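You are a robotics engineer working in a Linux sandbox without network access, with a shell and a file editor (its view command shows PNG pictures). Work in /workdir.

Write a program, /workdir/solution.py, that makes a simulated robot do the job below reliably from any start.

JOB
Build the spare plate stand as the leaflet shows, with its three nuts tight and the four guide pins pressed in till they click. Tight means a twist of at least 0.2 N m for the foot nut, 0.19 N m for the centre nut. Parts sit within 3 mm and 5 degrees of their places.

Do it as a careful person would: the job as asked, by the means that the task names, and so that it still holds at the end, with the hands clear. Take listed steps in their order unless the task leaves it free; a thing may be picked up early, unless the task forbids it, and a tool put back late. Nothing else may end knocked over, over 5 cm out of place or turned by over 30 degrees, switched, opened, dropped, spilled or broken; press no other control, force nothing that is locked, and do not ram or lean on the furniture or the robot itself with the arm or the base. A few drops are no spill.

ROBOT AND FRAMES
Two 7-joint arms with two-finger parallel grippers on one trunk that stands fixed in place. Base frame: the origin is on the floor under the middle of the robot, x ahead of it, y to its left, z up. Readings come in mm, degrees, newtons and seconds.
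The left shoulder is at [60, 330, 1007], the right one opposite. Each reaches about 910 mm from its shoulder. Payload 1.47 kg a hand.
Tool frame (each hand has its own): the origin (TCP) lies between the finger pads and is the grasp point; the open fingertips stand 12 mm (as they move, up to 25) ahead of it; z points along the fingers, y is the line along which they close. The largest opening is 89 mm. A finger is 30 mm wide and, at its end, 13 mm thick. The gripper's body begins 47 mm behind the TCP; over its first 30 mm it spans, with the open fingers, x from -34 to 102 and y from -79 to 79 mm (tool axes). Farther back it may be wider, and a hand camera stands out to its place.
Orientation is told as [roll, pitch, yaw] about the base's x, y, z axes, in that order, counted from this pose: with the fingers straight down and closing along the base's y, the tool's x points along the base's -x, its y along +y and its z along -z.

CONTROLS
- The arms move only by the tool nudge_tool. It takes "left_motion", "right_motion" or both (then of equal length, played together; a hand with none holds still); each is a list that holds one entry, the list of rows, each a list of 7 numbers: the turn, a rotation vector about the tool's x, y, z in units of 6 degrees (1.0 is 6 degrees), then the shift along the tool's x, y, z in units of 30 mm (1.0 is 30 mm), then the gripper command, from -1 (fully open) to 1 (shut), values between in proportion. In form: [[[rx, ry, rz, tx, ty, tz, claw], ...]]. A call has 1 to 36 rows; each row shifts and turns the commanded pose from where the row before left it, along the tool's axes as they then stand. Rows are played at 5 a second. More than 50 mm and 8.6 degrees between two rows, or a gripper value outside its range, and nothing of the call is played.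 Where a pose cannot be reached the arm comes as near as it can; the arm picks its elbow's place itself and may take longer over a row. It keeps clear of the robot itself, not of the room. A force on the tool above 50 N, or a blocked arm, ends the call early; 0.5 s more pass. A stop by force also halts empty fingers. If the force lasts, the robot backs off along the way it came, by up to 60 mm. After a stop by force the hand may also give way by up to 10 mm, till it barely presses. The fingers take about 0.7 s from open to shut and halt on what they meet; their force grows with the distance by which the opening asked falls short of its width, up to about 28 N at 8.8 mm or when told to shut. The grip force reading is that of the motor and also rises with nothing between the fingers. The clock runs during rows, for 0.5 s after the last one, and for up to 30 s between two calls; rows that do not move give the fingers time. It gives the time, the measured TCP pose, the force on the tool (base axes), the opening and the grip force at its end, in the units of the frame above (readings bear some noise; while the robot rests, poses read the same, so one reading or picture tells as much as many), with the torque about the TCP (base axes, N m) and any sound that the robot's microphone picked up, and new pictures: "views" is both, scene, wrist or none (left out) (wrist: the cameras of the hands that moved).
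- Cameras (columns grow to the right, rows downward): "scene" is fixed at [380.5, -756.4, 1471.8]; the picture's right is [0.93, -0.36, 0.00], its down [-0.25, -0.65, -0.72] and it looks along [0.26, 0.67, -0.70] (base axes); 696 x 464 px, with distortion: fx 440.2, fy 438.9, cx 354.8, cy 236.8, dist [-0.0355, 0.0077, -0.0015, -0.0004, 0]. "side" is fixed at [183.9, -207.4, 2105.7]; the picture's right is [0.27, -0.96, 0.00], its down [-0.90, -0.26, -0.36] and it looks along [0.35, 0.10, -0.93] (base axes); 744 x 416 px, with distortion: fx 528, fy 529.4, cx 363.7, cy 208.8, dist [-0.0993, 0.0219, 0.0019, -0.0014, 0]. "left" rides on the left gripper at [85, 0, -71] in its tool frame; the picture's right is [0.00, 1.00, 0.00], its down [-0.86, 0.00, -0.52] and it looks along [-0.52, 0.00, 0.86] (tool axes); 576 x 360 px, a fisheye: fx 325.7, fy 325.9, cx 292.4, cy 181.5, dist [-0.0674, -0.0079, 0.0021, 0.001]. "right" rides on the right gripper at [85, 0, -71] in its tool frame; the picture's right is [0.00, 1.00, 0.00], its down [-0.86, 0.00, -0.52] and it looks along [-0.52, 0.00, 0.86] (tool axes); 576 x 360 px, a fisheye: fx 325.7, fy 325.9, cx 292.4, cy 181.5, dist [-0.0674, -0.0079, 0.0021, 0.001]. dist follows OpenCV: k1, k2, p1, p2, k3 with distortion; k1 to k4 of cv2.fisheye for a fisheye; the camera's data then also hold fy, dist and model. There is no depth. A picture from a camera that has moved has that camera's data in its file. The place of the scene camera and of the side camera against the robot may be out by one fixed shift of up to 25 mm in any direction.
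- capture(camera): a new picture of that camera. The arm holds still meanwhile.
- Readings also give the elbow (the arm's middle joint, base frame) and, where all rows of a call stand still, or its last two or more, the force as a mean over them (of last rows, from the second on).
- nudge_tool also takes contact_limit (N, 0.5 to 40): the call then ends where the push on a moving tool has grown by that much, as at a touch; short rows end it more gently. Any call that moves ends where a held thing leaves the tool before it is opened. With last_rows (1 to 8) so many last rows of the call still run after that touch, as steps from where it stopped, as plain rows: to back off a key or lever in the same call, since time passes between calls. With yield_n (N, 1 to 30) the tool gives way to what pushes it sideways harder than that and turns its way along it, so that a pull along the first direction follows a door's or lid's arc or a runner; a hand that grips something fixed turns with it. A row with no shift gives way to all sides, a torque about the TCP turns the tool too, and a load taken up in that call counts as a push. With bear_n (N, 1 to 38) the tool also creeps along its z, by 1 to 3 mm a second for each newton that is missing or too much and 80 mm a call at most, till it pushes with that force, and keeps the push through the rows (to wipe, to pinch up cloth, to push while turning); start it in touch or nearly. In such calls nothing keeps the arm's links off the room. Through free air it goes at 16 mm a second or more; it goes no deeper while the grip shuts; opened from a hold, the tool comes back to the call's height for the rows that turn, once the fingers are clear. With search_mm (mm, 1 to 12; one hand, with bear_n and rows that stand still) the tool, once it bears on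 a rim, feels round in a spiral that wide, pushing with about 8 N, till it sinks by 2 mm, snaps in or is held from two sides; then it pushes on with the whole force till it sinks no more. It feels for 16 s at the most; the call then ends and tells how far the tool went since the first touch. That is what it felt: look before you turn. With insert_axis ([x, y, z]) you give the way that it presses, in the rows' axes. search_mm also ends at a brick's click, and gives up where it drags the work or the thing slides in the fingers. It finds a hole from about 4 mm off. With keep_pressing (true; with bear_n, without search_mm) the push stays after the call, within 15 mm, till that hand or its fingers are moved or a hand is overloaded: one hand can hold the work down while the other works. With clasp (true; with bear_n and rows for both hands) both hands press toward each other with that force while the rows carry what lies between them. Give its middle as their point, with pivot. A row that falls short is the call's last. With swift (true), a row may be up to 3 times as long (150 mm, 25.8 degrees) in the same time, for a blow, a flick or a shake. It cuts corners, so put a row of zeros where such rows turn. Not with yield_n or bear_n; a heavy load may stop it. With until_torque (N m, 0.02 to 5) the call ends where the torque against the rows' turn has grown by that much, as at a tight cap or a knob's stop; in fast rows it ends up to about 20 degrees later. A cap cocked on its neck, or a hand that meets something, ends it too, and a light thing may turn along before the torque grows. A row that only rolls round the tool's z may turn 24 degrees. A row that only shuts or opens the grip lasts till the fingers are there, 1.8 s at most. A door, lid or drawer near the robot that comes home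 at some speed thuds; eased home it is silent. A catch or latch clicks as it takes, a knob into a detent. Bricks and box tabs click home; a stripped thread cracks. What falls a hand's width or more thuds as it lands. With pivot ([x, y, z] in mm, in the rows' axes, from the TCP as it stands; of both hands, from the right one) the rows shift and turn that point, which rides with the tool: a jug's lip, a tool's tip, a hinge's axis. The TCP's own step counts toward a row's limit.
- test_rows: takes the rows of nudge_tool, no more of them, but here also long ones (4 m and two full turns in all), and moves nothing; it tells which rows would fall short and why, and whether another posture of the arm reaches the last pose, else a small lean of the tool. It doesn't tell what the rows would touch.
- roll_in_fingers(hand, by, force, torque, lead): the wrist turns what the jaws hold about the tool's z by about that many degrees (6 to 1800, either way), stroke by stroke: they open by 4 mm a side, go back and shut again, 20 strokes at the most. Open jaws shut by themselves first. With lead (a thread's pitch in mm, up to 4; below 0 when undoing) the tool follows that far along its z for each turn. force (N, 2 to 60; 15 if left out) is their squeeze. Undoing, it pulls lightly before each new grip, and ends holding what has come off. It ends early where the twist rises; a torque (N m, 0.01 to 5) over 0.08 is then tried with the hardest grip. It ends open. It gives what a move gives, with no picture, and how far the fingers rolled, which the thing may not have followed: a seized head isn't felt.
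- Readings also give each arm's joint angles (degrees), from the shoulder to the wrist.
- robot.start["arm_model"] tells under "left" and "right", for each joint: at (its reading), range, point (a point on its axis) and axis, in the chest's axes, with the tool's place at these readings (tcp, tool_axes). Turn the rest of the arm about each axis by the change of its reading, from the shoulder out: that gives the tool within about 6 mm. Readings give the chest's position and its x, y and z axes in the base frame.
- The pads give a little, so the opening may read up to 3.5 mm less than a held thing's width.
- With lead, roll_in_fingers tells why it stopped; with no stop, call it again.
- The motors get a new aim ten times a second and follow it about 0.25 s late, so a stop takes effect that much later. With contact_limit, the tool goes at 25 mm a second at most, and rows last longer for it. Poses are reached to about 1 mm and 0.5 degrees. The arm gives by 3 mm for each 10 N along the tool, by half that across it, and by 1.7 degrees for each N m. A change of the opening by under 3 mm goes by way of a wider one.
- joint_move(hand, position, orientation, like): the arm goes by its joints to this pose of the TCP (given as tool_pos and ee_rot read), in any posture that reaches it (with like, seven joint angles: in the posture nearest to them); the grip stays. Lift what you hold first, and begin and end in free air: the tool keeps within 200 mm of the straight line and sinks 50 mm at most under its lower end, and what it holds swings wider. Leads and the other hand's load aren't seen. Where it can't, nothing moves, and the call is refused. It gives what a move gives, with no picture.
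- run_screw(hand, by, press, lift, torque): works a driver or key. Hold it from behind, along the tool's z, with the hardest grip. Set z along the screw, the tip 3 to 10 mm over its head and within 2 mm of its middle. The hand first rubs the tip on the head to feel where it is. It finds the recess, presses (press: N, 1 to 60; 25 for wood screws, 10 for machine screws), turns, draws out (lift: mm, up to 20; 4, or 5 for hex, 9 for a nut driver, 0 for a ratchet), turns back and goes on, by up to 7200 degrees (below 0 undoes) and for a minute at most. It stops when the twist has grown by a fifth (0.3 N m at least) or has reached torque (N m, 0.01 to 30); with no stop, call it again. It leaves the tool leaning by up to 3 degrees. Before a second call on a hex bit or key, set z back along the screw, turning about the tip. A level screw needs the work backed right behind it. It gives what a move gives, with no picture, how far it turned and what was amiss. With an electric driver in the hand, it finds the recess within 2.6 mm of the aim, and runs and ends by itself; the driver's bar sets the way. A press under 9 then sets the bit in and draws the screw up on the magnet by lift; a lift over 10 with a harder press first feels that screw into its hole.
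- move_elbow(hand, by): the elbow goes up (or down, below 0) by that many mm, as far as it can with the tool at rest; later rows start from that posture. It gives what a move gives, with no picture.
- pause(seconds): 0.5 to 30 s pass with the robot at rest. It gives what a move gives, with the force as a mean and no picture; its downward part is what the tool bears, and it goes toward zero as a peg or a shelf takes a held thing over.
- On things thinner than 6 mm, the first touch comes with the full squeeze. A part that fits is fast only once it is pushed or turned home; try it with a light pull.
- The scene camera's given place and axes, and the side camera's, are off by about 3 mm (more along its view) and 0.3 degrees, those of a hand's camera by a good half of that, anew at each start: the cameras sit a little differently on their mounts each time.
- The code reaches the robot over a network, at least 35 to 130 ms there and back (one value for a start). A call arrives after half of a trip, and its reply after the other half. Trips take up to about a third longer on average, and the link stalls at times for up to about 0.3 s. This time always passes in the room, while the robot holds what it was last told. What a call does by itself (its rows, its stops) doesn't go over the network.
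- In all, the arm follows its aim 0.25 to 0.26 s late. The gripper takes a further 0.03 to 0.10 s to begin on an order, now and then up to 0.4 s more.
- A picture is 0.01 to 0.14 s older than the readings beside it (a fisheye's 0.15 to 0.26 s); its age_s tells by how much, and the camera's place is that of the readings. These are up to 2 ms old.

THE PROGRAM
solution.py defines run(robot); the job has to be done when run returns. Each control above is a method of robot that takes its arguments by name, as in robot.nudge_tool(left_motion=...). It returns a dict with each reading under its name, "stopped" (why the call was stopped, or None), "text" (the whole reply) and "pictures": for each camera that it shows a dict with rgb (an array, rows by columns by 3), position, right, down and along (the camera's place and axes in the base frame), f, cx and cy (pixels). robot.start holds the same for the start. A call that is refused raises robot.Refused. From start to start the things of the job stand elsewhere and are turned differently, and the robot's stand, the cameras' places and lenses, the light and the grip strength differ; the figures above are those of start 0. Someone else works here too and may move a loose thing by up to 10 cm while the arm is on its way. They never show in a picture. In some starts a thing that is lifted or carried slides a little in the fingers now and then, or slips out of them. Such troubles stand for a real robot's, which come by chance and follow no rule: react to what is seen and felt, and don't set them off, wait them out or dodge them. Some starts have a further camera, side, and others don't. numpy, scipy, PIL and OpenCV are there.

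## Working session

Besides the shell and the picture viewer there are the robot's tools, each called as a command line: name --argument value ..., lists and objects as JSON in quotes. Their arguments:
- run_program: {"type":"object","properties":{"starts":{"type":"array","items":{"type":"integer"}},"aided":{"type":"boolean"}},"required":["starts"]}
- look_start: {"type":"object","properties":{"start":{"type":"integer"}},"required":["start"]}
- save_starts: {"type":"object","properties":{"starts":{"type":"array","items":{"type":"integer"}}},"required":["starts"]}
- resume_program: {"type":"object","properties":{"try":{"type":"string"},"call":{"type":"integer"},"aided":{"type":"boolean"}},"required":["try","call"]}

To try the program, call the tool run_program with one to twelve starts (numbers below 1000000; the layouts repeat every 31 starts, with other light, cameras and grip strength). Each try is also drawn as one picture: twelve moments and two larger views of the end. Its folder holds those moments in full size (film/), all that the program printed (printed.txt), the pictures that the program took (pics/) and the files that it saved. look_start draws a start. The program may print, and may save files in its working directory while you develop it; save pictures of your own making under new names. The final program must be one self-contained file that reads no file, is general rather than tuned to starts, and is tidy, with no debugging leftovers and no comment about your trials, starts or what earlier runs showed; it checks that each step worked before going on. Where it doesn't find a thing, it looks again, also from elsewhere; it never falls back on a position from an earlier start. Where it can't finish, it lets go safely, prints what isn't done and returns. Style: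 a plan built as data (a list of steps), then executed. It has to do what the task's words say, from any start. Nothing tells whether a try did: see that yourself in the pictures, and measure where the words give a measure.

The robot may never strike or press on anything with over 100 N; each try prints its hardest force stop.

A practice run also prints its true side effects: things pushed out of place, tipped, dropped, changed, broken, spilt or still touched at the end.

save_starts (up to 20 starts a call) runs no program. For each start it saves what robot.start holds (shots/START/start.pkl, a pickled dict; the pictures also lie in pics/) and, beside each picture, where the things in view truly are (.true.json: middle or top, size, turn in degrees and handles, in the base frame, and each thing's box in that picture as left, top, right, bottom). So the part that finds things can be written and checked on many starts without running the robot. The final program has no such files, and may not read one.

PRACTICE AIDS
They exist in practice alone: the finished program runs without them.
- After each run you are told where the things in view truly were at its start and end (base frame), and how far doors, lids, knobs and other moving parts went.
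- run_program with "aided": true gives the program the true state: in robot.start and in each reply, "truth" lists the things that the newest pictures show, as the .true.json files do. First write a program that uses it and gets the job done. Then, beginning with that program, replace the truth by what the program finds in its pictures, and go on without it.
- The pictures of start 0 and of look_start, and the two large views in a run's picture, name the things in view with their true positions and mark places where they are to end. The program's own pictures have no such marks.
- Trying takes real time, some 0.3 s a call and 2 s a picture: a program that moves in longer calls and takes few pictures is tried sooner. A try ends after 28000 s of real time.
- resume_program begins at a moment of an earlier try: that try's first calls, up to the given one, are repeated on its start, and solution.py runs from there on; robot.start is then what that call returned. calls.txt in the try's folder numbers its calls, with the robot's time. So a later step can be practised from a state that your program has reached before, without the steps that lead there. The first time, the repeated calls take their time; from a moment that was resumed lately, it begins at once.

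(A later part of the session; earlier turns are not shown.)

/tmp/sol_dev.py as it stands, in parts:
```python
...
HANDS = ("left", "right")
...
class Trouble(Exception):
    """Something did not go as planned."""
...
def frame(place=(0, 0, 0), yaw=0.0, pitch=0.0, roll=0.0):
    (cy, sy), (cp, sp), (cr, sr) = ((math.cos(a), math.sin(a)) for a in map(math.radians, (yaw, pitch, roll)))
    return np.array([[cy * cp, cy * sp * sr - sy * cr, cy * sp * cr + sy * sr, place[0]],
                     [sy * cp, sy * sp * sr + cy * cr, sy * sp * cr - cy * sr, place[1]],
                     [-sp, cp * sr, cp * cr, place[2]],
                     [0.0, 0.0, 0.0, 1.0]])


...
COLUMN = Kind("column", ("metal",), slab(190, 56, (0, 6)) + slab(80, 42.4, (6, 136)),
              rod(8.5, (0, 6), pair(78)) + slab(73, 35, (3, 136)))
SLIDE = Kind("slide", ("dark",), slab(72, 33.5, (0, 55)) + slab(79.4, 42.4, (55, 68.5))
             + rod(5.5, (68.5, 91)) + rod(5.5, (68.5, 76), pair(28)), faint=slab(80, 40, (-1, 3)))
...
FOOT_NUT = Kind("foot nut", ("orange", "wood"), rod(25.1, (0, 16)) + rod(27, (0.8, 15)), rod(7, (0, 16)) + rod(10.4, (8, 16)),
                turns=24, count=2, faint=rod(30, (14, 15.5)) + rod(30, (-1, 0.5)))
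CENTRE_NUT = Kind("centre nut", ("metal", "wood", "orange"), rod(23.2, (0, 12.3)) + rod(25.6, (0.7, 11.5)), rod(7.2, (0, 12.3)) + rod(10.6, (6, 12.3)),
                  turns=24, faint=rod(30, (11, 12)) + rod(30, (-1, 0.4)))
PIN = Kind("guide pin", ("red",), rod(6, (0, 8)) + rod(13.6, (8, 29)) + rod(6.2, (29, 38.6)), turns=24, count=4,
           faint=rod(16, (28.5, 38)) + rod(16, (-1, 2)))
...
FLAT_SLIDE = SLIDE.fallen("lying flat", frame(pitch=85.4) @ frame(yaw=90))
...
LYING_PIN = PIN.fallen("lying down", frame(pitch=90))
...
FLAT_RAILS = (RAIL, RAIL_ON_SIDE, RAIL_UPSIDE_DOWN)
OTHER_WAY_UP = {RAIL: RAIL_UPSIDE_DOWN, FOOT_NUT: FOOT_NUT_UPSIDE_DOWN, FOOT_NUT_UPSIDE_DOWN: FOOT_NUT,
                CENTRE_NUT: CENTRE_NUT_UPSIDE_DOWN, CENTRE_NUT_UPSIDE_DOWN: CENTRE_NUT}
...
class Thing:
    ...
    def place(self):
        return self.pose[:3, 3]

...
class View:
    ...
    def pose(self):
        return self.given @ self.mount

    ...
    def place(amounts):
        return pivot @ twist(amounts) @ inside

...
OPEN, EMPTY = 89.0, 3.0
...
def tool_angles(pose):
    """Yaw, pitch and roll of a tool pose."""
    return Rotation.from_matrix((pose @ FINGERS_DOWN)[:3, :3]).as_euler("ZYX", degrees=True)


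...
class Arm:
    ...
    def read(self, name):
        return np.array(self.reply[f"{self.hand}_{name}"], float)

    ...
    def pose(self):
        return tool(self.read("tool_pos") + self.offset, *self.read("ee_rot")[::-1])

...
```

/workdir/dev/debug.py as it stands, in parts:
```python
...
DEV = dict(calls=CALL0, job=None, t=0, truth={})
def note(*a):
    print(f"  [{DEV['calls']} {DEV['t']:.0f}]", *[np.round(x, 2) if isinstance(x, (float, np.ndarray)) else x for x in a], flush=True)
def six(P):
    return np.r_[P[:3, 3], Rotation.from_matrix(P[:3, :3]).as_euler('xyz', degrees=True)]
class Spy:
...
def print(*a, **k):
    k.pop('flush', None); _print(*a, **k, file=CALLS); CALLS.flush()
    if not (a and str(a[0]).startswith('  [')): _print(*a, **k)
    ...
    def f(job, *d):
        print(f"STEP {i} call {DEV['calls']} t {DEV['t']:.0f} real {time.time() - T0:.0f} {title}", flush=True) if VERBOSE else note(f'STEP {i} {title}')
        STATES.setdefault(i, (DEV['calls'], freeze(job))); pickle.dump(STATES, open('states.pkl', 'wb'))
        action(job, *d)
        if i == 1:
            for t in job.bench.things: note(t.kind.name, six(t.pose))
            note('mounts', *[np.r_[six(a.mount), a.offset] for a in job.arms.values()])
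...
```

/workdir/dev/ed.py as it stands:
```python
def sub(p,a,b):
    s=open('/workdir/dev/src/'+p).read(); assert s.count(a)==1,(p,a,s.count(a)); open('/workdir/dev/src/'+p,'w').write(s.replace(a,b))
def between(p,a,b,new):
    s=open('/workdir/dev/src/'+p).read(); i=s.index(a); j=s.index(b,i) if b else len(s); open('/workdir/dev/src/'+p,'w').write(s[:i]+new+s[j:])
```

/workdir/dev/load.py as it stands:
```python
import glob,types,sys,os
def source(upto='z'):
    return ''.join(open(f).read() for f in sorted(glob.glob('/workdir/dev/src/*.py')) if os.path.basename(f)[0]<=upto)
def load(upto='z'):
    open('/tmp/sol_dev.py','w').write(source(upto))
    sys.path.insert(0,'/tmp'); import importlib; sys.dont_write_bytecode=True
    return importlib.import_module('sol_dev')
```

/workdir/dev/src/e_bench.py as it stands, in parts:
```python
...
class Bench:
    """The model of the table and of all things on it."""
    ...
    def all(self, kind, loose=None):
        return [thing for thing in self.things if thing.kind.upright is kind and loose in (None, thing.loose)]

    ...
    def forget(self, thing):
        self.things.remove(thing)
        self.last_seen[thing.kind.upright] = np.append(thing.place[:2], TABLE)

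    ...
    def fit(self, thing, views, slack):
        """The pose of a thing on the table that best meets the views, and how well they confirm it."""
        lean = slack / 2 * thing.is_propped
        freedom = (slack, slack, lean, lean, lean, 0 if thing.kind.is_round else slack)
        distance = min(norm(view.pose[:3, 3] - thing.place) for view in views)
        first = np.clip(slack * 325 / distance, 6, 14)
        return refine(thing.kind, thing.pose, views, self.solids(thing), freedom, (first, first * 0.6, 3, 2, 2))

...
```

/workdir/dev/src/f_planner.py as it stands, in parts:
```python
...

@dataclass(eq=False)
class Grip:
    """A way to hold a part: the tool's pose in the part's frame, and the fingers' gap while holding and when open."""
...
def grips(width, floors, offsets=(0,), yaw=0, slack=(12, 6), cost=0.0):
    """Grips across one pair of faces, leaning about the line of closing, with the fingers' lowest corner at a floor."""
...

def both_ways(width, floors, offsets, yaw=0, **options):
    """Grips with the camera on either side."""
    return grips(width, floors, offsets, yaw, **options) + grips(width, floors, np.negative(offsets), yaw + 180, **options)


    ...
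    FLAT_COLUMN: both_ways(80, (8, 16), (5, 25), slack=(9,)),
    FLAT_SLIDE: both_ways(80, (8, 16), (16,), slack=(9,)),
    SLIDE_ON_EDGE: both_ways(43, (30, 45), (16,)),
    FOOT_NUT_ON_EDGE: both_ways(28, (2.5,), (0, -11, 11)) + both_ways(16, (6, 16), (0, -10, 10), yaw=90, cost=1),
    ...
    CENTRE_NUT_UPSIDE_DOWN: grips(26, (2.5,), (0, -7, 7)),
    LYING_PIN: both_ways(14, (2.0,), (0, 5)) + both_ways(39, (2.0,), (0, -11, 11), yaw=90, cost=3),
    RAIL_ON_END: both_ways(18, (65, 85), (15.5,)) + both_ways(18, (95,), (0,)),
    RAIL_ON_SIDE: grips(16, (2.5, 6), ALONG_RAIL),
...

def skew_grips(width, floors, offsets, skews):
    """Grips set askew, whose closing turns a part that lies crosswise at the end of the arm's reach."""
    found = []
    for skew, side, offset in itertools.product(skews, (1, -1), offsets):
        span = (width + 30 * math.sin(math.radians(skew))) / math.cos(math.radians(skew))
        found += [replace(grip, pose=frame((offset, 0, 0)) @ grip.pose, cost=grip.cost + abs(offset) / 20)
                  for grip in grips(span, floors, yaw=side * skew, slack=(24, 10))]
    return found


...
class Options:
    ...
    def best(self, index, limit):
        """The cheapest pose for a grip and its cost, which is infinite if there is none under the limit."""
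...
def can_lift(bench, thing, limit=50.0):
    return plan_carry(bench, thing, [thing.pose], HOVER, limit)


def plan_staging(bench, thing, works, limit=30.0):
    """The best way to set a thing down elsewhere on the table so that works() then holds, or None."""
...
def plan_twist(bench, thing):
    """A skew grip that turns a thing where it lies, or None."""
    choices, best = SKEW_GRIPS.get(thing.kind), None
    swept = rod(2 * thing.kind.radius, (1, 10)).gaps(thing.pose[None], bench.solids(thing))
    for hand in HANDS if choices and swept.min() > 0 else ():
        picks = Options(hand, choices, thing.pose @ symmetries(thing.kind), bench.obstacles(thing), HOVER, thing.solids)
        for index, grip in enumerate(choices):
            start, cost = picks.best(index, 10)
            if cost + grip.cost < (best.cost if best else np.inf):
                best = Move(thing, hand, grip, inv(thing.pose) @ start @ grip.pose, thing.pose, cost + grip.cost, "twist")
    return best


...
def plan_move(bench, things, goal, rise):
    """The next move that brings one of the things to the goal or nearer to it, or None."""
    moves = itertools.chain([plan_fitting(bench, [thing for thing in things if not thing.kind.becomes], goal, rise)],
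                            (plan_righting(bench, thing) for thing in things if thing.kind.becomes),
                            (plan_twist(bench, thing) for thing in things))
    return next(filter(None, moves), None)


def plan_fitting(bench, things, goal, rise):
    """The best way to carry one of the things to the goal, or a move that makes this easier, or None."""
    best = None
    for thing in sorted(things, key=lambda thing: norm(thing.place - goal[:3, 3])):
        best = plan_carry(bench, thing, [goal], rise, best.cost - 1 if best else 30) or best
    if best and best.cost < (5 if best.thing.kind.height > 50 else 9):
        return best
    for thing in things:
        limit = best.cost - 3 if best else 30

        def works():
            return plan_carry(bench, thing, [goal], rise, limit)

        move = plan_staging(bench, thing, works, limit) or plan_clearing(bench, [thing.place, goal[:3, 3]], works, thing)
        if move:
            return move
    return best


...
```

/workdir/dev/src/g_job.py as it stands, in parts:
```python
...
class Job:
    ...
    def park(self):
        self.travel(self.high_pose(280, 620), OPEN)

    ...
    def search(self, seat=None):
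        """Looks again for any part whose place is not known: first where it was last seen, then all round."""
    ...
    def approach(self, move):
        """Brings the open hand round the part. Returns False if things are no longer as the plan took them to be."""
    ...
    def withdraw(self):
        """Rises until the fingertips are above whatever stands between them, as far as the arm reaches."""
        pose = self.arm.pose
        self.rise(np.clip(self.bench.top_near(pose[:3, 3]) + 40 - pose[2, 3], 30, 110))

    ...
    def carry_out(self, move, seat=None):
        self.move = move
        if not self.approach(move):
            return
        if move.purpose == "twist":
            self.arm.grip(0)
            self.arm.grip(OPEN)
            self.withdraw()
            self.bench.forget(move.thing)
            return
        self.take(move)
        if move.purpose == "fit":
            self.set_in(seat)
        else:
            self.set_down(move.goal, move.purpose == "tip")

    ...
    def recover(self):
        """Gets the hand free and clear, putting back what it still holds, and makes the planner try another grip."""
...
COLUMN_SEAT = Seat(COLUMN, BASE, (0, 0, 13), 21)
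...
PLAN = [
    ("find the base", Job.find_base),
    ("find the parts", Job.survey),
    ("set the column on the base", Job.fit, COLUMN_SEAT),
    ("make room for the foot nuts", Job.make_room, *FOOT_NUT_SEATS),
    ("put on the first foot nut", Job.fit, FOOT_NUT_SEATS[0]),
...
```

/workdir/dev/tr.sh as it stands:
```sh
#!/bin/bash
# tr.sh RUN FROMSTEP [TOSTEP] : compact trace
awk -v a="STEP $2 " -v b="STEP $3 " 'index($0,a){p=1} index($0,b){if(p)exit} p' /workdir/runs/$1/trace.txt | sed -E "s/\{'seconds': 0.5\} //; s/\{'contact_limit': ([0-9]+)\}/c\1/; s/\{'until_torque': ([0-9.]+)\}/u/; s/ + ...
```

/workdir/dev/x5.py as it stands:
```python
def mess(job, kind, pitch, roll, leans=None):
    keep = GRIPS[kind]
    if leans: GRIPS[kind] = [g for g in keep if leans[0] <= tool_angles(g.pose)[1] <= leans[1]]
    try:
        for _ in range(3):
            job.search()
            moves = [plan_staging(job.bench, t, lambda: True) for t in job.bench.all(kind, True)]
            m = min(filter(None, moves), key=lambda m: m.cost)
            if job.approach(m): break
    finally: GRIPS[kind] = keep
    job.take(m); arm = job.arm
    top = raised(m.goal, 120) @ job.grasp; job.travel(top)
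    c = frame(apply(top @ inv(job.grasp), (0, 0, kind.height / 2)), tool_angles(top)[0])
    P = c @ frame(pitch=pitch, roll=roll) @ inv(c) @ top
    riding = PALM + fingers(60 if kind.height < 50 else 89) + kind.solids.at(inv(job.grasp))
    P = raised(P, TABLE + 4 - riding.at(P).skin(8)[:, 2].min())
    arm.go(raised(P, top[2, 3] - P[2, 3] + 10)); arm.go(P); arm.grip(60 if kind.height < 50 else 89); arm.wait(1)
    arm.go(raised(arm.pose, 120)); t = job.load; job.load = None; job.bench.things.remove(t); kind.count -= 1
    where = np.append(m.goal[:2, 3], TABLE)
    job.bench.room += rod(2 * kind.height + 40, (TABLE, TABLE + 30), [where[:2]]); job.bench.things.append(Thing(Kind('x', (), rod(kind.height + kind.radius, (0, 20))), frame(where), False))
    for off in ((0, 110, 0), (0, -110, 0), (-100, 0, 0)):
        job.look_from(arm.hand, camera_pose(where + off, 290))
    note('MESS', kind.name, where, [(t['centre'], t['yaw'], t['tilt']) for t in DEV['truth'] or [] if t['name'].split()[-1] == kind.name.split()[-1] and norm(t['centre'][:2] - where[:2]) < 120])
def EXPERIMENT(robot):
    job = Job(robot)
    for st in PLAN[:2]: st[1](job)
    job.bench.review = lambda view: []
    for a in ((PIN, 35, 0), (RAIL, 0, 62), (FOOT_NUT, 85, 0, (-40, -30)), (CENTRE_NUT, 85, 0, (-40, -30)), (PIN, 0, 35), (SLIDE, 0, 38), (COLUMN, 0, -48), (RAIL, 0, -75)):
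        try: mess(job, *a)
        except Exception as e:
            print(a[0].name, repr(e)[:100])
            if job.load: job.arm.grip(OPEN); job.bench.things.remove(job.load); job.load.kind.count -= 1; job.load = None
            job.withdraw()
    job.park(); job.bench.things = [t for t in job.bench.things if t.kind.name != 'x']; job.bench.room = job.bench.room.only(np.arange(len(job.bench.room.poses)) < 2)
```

```bash
cd /workdir; python - <<'E'
exec(open('dev/ed.py').read())
sub('f_planner.py','''def both_ways(width, floors, offsets, yaw=0, **options):
    """Grips with the camera on either side."""
    return grips(width, floors, offsets, yaw, **options) + grips(width, floors, np.negative(offsets), yaw + 180, **options)
''','''def both_ways(width, floors, offsets, yaw=0, **options):
    """Grips with the camera on either side."""
    return grips(width, floors, offsets, yaw, **options) + grips(width, floors, np.negative(offsets), yaw + 180, **options)
''')
sub('f_planner.py','''    FLAT_SLIDE: both_ways(80, (8, 16), (16,), slack=(9,)),
''','''    FLAT_SLIDE: both_ways(80, (8, 16), (16,), slack=(9,)) + both_ways(72, (8,), (-24,), slack=(12,), cost=3),
''')
sub('f_planner.py','''    LYING_PIN: both_ways(14, (2.0,), (0, 5)) + both_ways(39, (2.0,), (0, -11, 11), yaw=90, cost=3),
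''','''    LYING_PIN: (both_ways(14, (2.0,), (0, 5)) + both_ways(14, (2.0,), (-18, -10, 10, 18), slack=(6,), cost=3)
                + both_ways(39, (2.0,), (0, -11, 11), yaw=90, cost=4)),
''')
between('f_planner.py','def skew_grips(','@dataclass(eq=False)\nclass Move','''def skew_grips(width, floors, offsets, skews, yaws=(0,)):
    """Grips set askew, whose closing turns a part that the hand cannot get square to."""
    found = []
    for skew, side, offset, yaw in itertools.product(skews, (1, -1), offsets, yaws):
        span = (width + 30 * math.sin(math.radians(skew))) / math.cos(math.radians(skew))
        found += [replace(grip, pose=frame((offset, 0, 0)) @ grip.pose, cost=grip.cost + abs(offset) / 20)
                  for grip in grips(span, floors, yaw=yaw + side * skew, slack=(24, 10))]
    return found


SKEW_GRIPS = {SLIDE: skew_grips(43, (48, 57), (0,), (22, 32)),
              LYING_PIN: skew_grips(14, (2,), (0, -10, 10), (15, 30, 45), (0, 180)),
              **dict.fromkeys(FLAT_RAILS, skew_grips(18, (3,), (0, -30, 30), (30, 45)))}


''')
sub('f_planner.py','''    for hand in HANDS if choices and swept.min() > 0 else ():
''','''    for hand in HANDS if choices and (swept.min() > 0 or thing.kind is LYING_PIN) else ():
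''')
sub('g_job.py','''            self.arm.grip(OPEN)
            self.withdraw()
            self.bench.forget(move.thing)''','''            self.arm.grip(move.grip.opening)
            self.withdraw()
            self.bench.forget(move.thing)''')
sub('f_planner.py','''        move = plan_staging(bench, thing, works, limit) or plan_clearing''','''        move = plan_staging(bench, thing, works, limit + 5 * is_tall) or plan_clearing''')
sub('f_planner.py','''    if best and best.cost < (5 if best.thing.kind.height > 50 else 9):
''','''    is_tall = any(thing.kind.height > 50 for thing in things)
    if best and best.cost < (5 if is_tall else 9):
''')
E
export OMP_NUM_THREADS=1; (timeout 570 python dev/p1.py 4 5 > /tmp/p0.txt 2>&1 &  timeout 570 python dev/p1.py 24 26 > /tmp/p1.txt 2>&1; wait); cat /tmp/p0.txt /tmp/p1.txt; W=170 dev/tr.sh 026_start4 8 9 | grep -v "pause\|fit still" | head -70
```

```text
4 [r-25 60] foo:l46/6[l-25 60] sli:l65/8>twist slide[917. 188.]> sli:l46/5>stage slide[612.5 347.5]>[r10 120] 14s
5  col:l46/6(0 slide 1 [162.5  12.5])[r-25 50][l-25 70][l0 120] 23s
24 [r-25 60][l-25 60] sli:l46/5>stage slide[812.5 227.5]>[r10 120] 17s
26  col:r46/6(40 slide 0 [-77.5 352.5])[r-25 60][l39 70][r0 120] 21s
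 [345 721] STEP 8 put the slide in the column
 [345 721] plan twist left slide [917.58 187.7 740. 0. 0. 44.24] lean 65.0 cost 8.31 goal [917.58 187.7 740. ] cpu 0.28
346 727.2 r25 [279.8 -622.8 1123.3] [0.0 0.0 127.3] F[1.1 1.2 0.2] T[-0.03 0.03 0.01] w88.9 0.1 J[-65 -21 9] 
347 733.7 l29 [915.2 185.0 874.1] [0.2 65.2 -167.6] F[0.1 -0.5 1.8] T[-0.02 0.11 0.02] w88.1 0.1 J[14 69 -10] 
350 736.9 l3 c8 [913.0 188.5 839.2] [-0.2 65.4 -168.0] F[-0.1 0.4 -0.3] T[0.0 0.04 0.01] w88.1 0.0 J[15 73 -13] 
351 738.5 l2 c8 [913.3 187.9 813.3] [0.5 64.9 -167.4] F[-0.2 -0.3 0.9] T[0.03 -0.04 0.01] w88.1 0.1 J[15 77 -13] 
354 740.6 l1 [915.7 187.8 810.5] [-1.1 64.9 -168.7] F[-0.5 0.0 -0.6] T[0.01 0.02 0.0] w88.1 0.1 J[14 79 -12] 
355 742.3 l1 [916.0 187.1 811.8] [-0.4 65.1 -168.2] F[-0.4 1.2 2.4] T[-0.02 0.05 0.03] w42.7 24.6 J[14 79 -12] 
356 743.5 l1 [915.7 187.3 809.8] [-0.5 64.9 -168.3] F[0.4 0.4 -0.1] T[0.0 -0.02 -0.02] w88.7 0.0 J[14 79 -12] 
357 745.0 l4 [915.4 187.1 871.8] [-0.5 64.9 -168.3] F[-0.8 0.5 0.3] T[0.0 0.0 -0.01] w88.7 0.0 J[15 69 -10] 
358 748.8 l11 [771.3 231.0 927.1] [0.0 12.2 -129.2] F[0.8 1.0 -0.7] T[0.02 -0.01 0.01] w88.7 0.1 J[4 54 16] 
361 752.7 l10 [874.4 196.1 924.8] [0.0 30.7 170.4] F[0.3 0.0 0.2] T[-0.03 -0.02 -0.01] w88.7 0.1 J[-2 65 30] 
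362 753.8 move_ l {'by': 150} [874.3 196.7 924.9] [0.0 30.8 170.4] F[0.7 -0.9 0.3] T[0.01 0.01 -0.02] w88.7 0.0 J[2 63 20] ['left hand out of reach approached as far as t
365 757.8 l10 [765.3 195.9 926.4] [-0.1 12.3 110.9] F[-0.7 -0.1 0.9] T[-0.02 -0.04 0.01] w88.7 0.1 J[-8 57 36] 
366 759.0 move_ l {'by': 150} [765.3 196.0 925.7] [0.1 12.2 111.0] F[0.9 0.0 0.3] T[-0.03 0.02 0.02] w88.7 0.1 J[-3 55 24] ['left hand out of reach approached as far as t
 [368 760] fit examine confirm slide [629.2 -25. 834.02 0. 0. 90.33] change [0. 0. 0. 0. 0. -0.] sup 0.0
 [368 760] confirm slide 0.0 0.0 [nan nan nan]
 [368 760] discover examine 3 ['slide'] -> slide [926. 189. 740. 0. 0. 12.] cpu 11.75
 [368 760] plan fit left slide [925.59 189.28 740. 0. 0. 12.4 ] lean 55.0 cost 7.69 goal [629.2 -25. 834.02] cpu 0.03
369 775.9 l15 [903.7 183.4 884.5] [-0.4 54.9 -168.0] F[0.3 0.6 -0.9] T[0.05 -0.01 -0.04] w54.8 0.0 J[28 68 -34] 
370 776.9 move_ l {'by': 150} [903.5 183.1 884.3] [-0.4 54.9 -168.1] F[-0.3 -0.2 0.2] T[0.01 0.0 -0.01] w54.8 0.1 J[26 67 -29] ['left hand out of reach approached as far 
373 780.1 l3 c8 [904.3 184.8 851.7] [0.2 55.2 -167.6] F[0.8 0.6 -0.7] T[-0.02 0.0 0.03] w54.8 0.1 J[26 71 -31] 
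374 781.7 l2 c8 [904.2 184.7 827.5] [0.1 55.2 -167.6] F[0.0 0.5 0.4] T[-0.01 0.04 0.0] w54.8 0.0 J[26 74 -32] 
377 784.0 l1 [904.0 185.0 822.9] [-0.5 54.8 -168.1] F[-0.4 -0.5 1.0] T[-0.02 -0.02 0.02] w54.8 0.1 J[25 75 -31] 
378 785.6 l1 [904.0 184.7 823.0] [-0.6 54.8 -168.2] F[-0.5 0.1 0.1] T[0.03 -0.01 -0.01] w42.6 25.0 J[26 75 -32] 
 [380 787] fit carry_out take slide [926.7 190.17 740.29 0.36 -0.5 12.33] change [0.65 0.16 0.29 0.12 -0.49 0.04] sup 0.86
381 788.2 l3 [903.9 184.9 847.1] [-0.6 54.6 -168.2] F[0.5 0.5 -1.2] T[-0.04 0.06 -0.03] w42.6 25.1 J[26 71 -30] 
382 793.7 l19 [629.7 -2.3 993.0] [-0.6 54.6 89.8] F[0.2 0.9 -2.6] T[0.08 0.01 0.03] w42.6 24.9 J[-39 67 85] 
383 795.7 move_ l {'by': 150} [630.0 -1.9 993.3] [-0.3 54.1 89.9] F[-0.4 0.4 -3.1] T[0.03 0.01 -0.01] w42.6 24.7 J[-8 29 31] ['left hand out of reach approached as far as
 [385 797] load slide change [-0.04 -0.2 -4.29 0.07 0.01 0.07] sup 0.89 mid [629.61 -24.71 951.53] ([629.0 -23.0 953.0] -90.0 3)
 [385 797] stand 0.94 [-0.01 -0.28 0. 0. -0. -0.08]
386 798.0 l1 [629.5 -2.4 985.4] [-0.8 54.5 89.5] F[-0.2 -0.1 -2.3] T[0.07 -0.03 0.02] w42.6 25.1 J[-8 30 32] 
 [388 799] load slide change [-0.03 0.14 -4.57 0.06 0. -0.08] sup 0.87 mid [629.68 -25.28 943.59] ([630.0 -23.0 945.0] -90.0 3)
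 [388 799] stand 0.93 [-0. 0.5 0. -0. 0. 0.05]
389 800.4 l1 [628.9 -2.0 979.9] [0.1 54.2 90.4] F[0.6 0.5 -2.5] T[0.04 -0.02 0.02] w42.6 25.1 J[-8 30 32] 
390 801.2 l1 [628.8 -2.4 980.5] [0.1 54.2 90.3] F[0.1 -0.2 -2.8] T[0.03 -0.01 -0.01] w42.6 24.7 J[-8 30 32] 
391 803.1 l4 c4 [628.5 -2.9 972.9] [-0.4 54.2 89.9] F[-0.2 -0.6 -2.6] T[0.03 -0.01 0.0] w42.6 25.1 J[-8 31 32] STOP row 4 (left): contact; the commanded pose now lies on 
 [391 803] height 51.36
392 804.3 l4 c9 [628.6 -6.3 970.4] [-0.9 54.6 89.3] F[0.9 0.6 -3.7] T[0.06 0.01 -0.02] w43.0 24.7 J[-8 31 32] STOP row 2 (left): contact; the commanded pose now lies on t
 [392 804] height feel 49.02
393 806.5 l8 {'bear_n': 7 'yield_n': 1 'insert_axis': [-0.8151 0.0091 0.5792]} [628.4 -9.6 967.9] [-1.2 54.9 88.9] F[0.4 -1.9 4.6] T[-0.02 0.04 0.04] w42.6 25.3 J[-8 32 3
 [393 806] height bear 46.65
394 807.9 l4 c9 [628.1 -14.2 962.0] [-1.3 55.5 88.6] F[-0.8 0.8 -2.5] T[0.04 0.15 -0.01] w42.6 24.1 J[-8 33 33] STOP row 2 (left): contact; the commanded pose now lies on
 [394 808] height feel 41.0
395 810.1 l8 {'bear_n': 7 'yield_n': 1 'insert_axis': [-0.8241 0.0129 0.5663]} [627.8 -19.0 958.5] [-2.0 55.8 88.0] F[0.5 -2.3 2.7] T[-0.03 0.11 -0.03] w42.6 25.1 J[-8 33
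 [395 810] height bear 37.64
396 811.4 l3 c9 [628.4 -21.3 954.2] [-2.2 56.2 87.7] F[-1.0 -0.6 -2.2] T[0.03 -0.01 0.0] w43.2 25.0 J[-8 34 33] STOP row 2 (left): contact; the commanded pose now lies on
 [396 811] height feel 33.52
397 813.6 l8 {'bear_n': 7 'yield_n': 1 'insert_axis': [-0.831 0.0214 0.5559]} [628.5 -21.9 951.8] [-1.9 56.5 88.0] F[-0.8 -0.7 4.0] T[-0.03 0.02 0.04] w43.2 24.7 J[-8 34 
 [397 814] height bear 31.25
398 814.8 l3 c9 [629.0 -21.0 951.0] [-1.4 56.4 88.4] F[-0.7 1.1 -2.9] T[0.03 0.06 0.05] w43.2 25.3 J[-8 34 33] STOP row 2 (left): contact; the commanded pose now lies on 
 [398 815] height feel 30.4
399 816.9 l8 {'bear_n': 7 'yield_n': 1 'insert_axis': [-0.8329 0.0135 0.5532]} [629.1 -22.2 949.7] [-1.2 56.5 88.5] F[-1.2 -1.4 4.4] T[-0.02 0.09 0.03] w43.2 25.1 J[-8 35
 [399 817] height bear 29.14
400 818.1 l3 c9 [629.0 -22.0 949.4] [-1.1 56.7 88.5] F[-0.2 -0.7 -2.8] T[-0.05 0.05 -0.01] w43.2 24.4 J[-8 35 34] STOP row 2 (left): contact; the commanded pose now lies 
 [400 818] height feel 28.93
401 820.3 l8 {'bear_n': 7 'yield_n': 1 'insert_axis': [-0.8358 0.0105 0.5489]} [628.9 -22.5 949.1] [-0.9 56.3 88.8] F[-0.7 -0.6 4.5] T[0.0 0.09 0.02] w43.2 25.6 J[-7 35 3
 [401 820] height bear 28.45
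402 821.5 l3 c9 [629.0 -22.4 948.5] [-0.9 56.5 88.8] F[-0.2 0.0 -1.7] T[-0.03 0.05 0.0] w43.2 24.8 J[-8 35 34] STOP row 2 (left): contact; the commanded pose now lies on 
 [402 822] height feel 27.94
403 823.6 l8 {'bear_n': 7 'yield_n': 1 'insert_axis': [-0.8339 0.0087 0.5519]} [629.0 -22.4 948.3] [-0.7 56.5 89.1] F[0.7 -0.1 6.2] T[-0.02 0.05 0.06] w43.2 25.3 J[-8 35 
 [403 824] height bear 27.73
404 824.8 l3 c9 [628.8 -22.5 947.0] [-0.5 56.6 89.3] F[-0.5 -0.6 -0.9] T[-0.01 0.07 0.0] w43.2 25.1 J[-8 35 34] STOP row 2 (left): contact; the commanded pose now lies on
 [404 825] height feel 26.48
405 827.0 l8 {'bear_n': 7 'yield_n': 1 'insert_axis': [-0.8348 0.0048 0.5505]} [629.0 -22.6 947.0] [-0.4 56.4 89.4] F[-0.2 0.8 4.3] T[-0.04 0.0 0.04] w43.2 24.9 J[-8 35 3
 [405 827] height bear 26.39
406 828.1 l2 c9 [629.2 -22.2 946.3] [-0.5 56.6 89.3] F[0.3 0.1 -3.4] T[0.0 -0.02 0.01] w43.2 24.6 J[-8 35 34] STOP row 1 (left): contact; the commanded pose now lies on t
 [406 828] height feel 25.78
407 830.3 l8 {'bear_n': 7 'yield_n': 1 'insert_axis': [-0.8348 0.0048 0.5505]} [628.7 -23.0 944.9] [-0.4 56.5 89.2] F[-0.8 0.1 4.9] T[0.0 -0.02 0.05] w43.2 25.4 J[-8 35 3
 [407 830] height bear 24.33
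```

```bash
cd /workdir; python - <<'E'
s=open('dev/x5.py').read().split('def EXPERIMENT')[0].replace("job.bench.things.remove(t); kind.count -= 1","job.bench.forget(t)")
s=s[:s.index("    where = ")]
s+='''
def truth_of(kind):
    return [(t['centre'], t['yaw'], t['tilt']) for t in DEV['truth'] or [] if t['name'].split()[-1] == kind.name.split()[-1] and t['name'][0] in (kind.name[0], 's', 'n')]
def right_all(job, kind, check=True):
    for _ in range(10):
        job.search()
        fallen = [t for t in job.bench.all(kind, True) if t.kind.becomes]
        if not fallen:
            if not check: return
            t = min(job.bench.all(kind, True), key=lambda t: norm(t.place - job.arm.pose[:3, 3]))
            job.move = can_lift(job.bench, t)
            if job.approach(job.move): job.withdraw(); return
            continue
        m = plan_move(job.bench, fallen, frame(), 0)
        if not m: raise Trouble('no plan')
        job.carry_out(m); print('   after', m.purpose, m.thing.kind.name, truth_of(kind))
def flip_test(job, kind):
    t = min(job.bench.all(kind), key=lambda t: t.place[0]); keep = Bench.turn_over
    Bench.turn_over = lambda *a: False
    t.kind = OTHER_WAY_UP[kind]
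    try: right_all(job, kind, False)
    finally: Bench.turn_over = keep
    right_all(job, kind); print('   END', truth_of(kind))
def pin_test(job):
    mess(job, PIN, 35, 0); job.search()
    for t in job.bench.all(PIN):
        if t.kind is LYING_PIN:
            keep = SKEW_GRIPS[LYING_PIN]; SKEW_GRIPS[LYING_PIN] = [g for g in keep if g.width > 45]
            m = plan_twist(job.bench, t); SKEW_GRIPS[LYING_PIN] = keep
            print('   twist', six(t.pose), tool_angles(t.pose @ m.held)); job.carry_out(m); print('   after twist', truth_of(PIN))
    right_all(job, PIN)
def column_test(job):
    mess(job, COLUMN, 0, -48); job.fit(COLUMN_SEAT)
def EXPERIMENT(robot):
    job = Job(robot)
    for st in PLAN[:2]: st[1](job)
    for i, (f, *a) in enumerate(((flip_test, FOOT_NUT), (flip_test, CENTRE_NUT), (pin_test,), (column_test,))):
        note('STEP', 30 + i, f.__name__)
        try: f(job, *a)
        except Trouble as e:
            print('TROUBLE', f.__name__, e); job.recover()
    job.park()
'''
open('dev/x8.py','w').write(s)
E
python dev/mk.py quiet exp=dev/x8.py
```

```text
(no output)
```

run_program --starts '[20,14]' --aided true

```text
start 20: the program ran to its end; ended at 817 s after 361 calls; force stops 0; side effects: none; picture: runs/029_start20/film.png
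truly, at the start (base frame, mm): stand column middle [626.0, 224.0, 808.0], turned -89.0 degrees; stand slide middle [736.0, 214.0, 785.0], turned -21.0 degrees; nest carrier middle [520.0, -315.0, 760.0], turned -90.0 degrees; nest rail middle [504.0, 338.0, 748.0], turned -173.0 degrees; nest rail middle [516.0, 139.0, 748.0], turned -96.0 degrees; foot nut middle [463.0, 238.0, 748.0], turned -92.0 degrees; foot nut middle [670.0, 55.0, 748.0], turned 121.0 degrees; centre nut middle [425.0, -227.0, 746.0], turned 102.0 degrees; guide pin middle [614.0, -306.0, 759.0], turned 109.0 degrees; guide pin middle [629.0, -349.0, 759.0], turned 63.0 degrees; guide pin middle [610.0, -428.0, 759.0], turned 118.0 degrees; guide pin middle [457.0, -451.0, 759.0], turned -145.0 degrees; stand base middle [530.0, -75.0, 757.0], turned -90.0 degrees; wooden rest middle [520.0, -315.0, 746.0], turned -90.0 degrees; tin lid middle [430.0, 538.0, 757.0], turned -90.0 degrees; leaflet middle [763.0, -308.0, 873.0], turned -93.0 degrees
truly, at the end (base frame, mm): stand column middle [530.0, -75.0, 821.0], turned -90.0 degrees; stand slide middle [736.0, 214.0, 785.0], turned -21.0 degrees; nest carrier middle [520.0, -315.0, 760.0], turned -90.0 degrees; nest rail middle [504.0, 338.0, 748.0], turned -173.0 degrees; nest rail middle [516.0, 139.0, 748.0], turned -96.0 degrees; foot nut middle [441.0, 91.0, 748.0], turned -120.0 degrees; foot nut middle [670.0, 55.0, 748.0], turned 121.0 degrees; centre nut middle [425.0, -227.0, 746.0], turned 102.0 degrees; guide pin middle [437.0, 7.0, 759.0], turned 164.0 degrees; guide pin middle [629.0, -349.0, 759.0], turned 63.0 degrees; guide pin middle [610.0, -428.0, 759.0], turned 118.0 degrees; guide pin middle [457.0, -451.0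, 759.0], turned -145.0 degrees; tin lid middle [430.0, 538.0, 757.0], turned -90.0 degrees; steriliser tin middle [430.0, 752.0, 758.0], turned -90.0 degrees
   after tip foot nut on its edge [([442.0, 92.0, 754.0], 0.0, 90), ([670.0, 55.0, 748.0], 121.0, 0)]
   after tip foot nut [([442.0, 90.0, 748.0], 30.0, 180), ([670.0, 55.0, 748.0], 121.0, 0)]
   after tip foot nut on its edge [([442.0, 95.0, 754.0], -180.0, 90), ([670.0, 55.0, 748.0], 121.0, 0)]
   after tip foot nut on its edge [([442.0, 95.0, 754.0], -180.0, 90), ([670.0, 55.0, 748.0], 121.0, 0)]
   after tip foot nut [([441.0, 91.0, 748.0], -120.0, 0), ([670.0, 55.0, 748.0], 121.0, 0)]
   END [([441.0, 91.0, 748.0], -120.0, 0), ([670.0, 55.0, 748.0], 121.0, 0)]
TROUBLE flip_test no plan
   twist [ 432.67   -3.14  740.      0.      0.   -169.79] [145.21   0.     0.  ]
   after twist [([433.0, -3.0, 747.0], 100.0, 90), ([629.0, -349.0, 759.0], 63.0, 0), ([610.0, -428.0, 759.0], 118.0, 0), ([457.0, -451.0, 759.0], -145.0, 0)]
   after tip guide pin [([437.0, 7.0, 759.0], 164.0, 180), ([629.0, -349.0, 759.0], 63.0, 0), ([610.0, -428.0, 759.0], 118.0, 0), ([457.0, -451.0, 759.0], -145.0, 0)]
END call 361 t 816 real 1196 cpu 714

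start 14: the program ran to its end; ended at 508 s after 217 calls; force stops 0; side effects: none; picture: runs/029_start14/film.png
truly, at the start (base frame, mm): stand column middle [734.0, 87.0, 808.0], turned -4.0 degrees; stand slide middle [574.0, 202.0, 785.0], turned 108.0 degrees; nest carrier middle [495.0, -324.0, 760.0], turned -85.0 degrees; nest rail middle [431.0, 143.0, 748.0], turned 106.0 degrees; nest rail middle [678.0, 340.0, 748.0], turned -2.0 degrees; foot nut middle [599.0, -306.0, 748.0], turned 14.0 degrees; foot nut middle [791.0, 197.0, 748.0], turned -79.0 degrees; centre nut middle [523.0, 102.0, 746.0], turned -154.0 degrees; guide pin middle [456.0, -539.0, 759.0], turned -127.0 degrees; guide pin middle [608.0, -468.0, 759.0], turned 89.0 degrees; guide pin middle [439.0, -199.0, 759.0], turned 62.0 degrees; guide pin middle [612.0, -378.0, 759.0], turned -98.0 degrees; stand base middle [530.0, -75.0, 757.0], turned -90.0 degrees; wooden rest middle [495.0, -324.0, 746.0], turned -85.0 degrees; parts holder middle [530.0, -480.0, 748.0], turned -90.0 degrees; leaflet middle [784.0, -365.0, 873.0], turned -90.0 degrees
truly, at the end (base frame, mm): stand column middle [741.0, -42.0, 765.0], turned -31.0 degrees; stand slide middle [574.0, 202.0, 785.0], turned 108.0 degrees; nest carrier middle [495.0, -324.0, 760.0], turned -85.0 degrees; nest rail middle [431.0, 143.0, 748.0], turned 106.0 degrees; nest rail middle [678.0, 340.0, 748.0], turned -2.0 degrees; foot nut middle [443.0, -9.0, 754.0], turned -90.0 degrees; foot nut middle [791.0, 197.0, 748.0], turned -79.0 degrees; centre nut middle [523.0, 102.0, 746.0], turned -154.0 degrees; guide pin middle [456.0, -539.0, 759.0], turned -127.0 degrees; guide pin middle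 [608.0, -468.0, 759.0], turned 89.0 degrees; guide pin middle [439.0, 29.0, 759.0], turned -108.0 degrees; guide pin middle [612.0, -378.0, 759.0], turned -98.0 degrees; tin lid middle [430.0, 538.0, 757.0], turned -90.0 degrees; steriliser tin middle [430.0, 752.0, 758.0], turned -90.0 degrees
   after tip foot nut on its edge [([443.0, -9.0, 754.0], -90.0, 90), ([791.0, 197.0, 748.0], -79.0, 0)]
TROUBLE flip_test no plan
TROUBLE flip_test no plan
   twist [435.46  21.54 757.26   0.09   1.38 133.07] [-91.94  -1.04   0.92]
   after twist [([456.0, -539.0, 759.0], -127.0, 0), ([608.0, -468.0, 759.0], 89.0, 0), ([435.0, 35.0, 747.0], 44.0, 90), ([612.0, -378.0, 759.0], -98.0, 0)]
   after tip guide pin [([456.0, -539.0, 759.0], -127.0, 0), ([608.0, -468.0, 759.0], 89.0, 0), ([439.0, 29.0, 759.0], -108.0, 0), ([612.0, -378.0, 759.0], -98.0, 0)]
TROUBLE column_test the right arm falls short of where it should go
END call 217 t 508 real 1042 cpu 743
```

```bash
cd /workdir; ls dev/src; wc -l dev/src/*; ls runs | tail -5
```

```text
a_geometry.py
b_parts.py
c_vision.py
d_arm.py
e_bench.py
f_planner.py
g_job.py
  199 dev/src/a_geometry.py
  108 dev/src/b_parts.py
  226 dev/src/c_vision.py
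  224 dev/src/d_arm.py
  201 dev/src/e_bench.py
  351 dev/src/f_planner.py
  572 dev/src/g_job.py
 1881 total
028_start17
028_start18
028_start20
029_start14
029_start20
```

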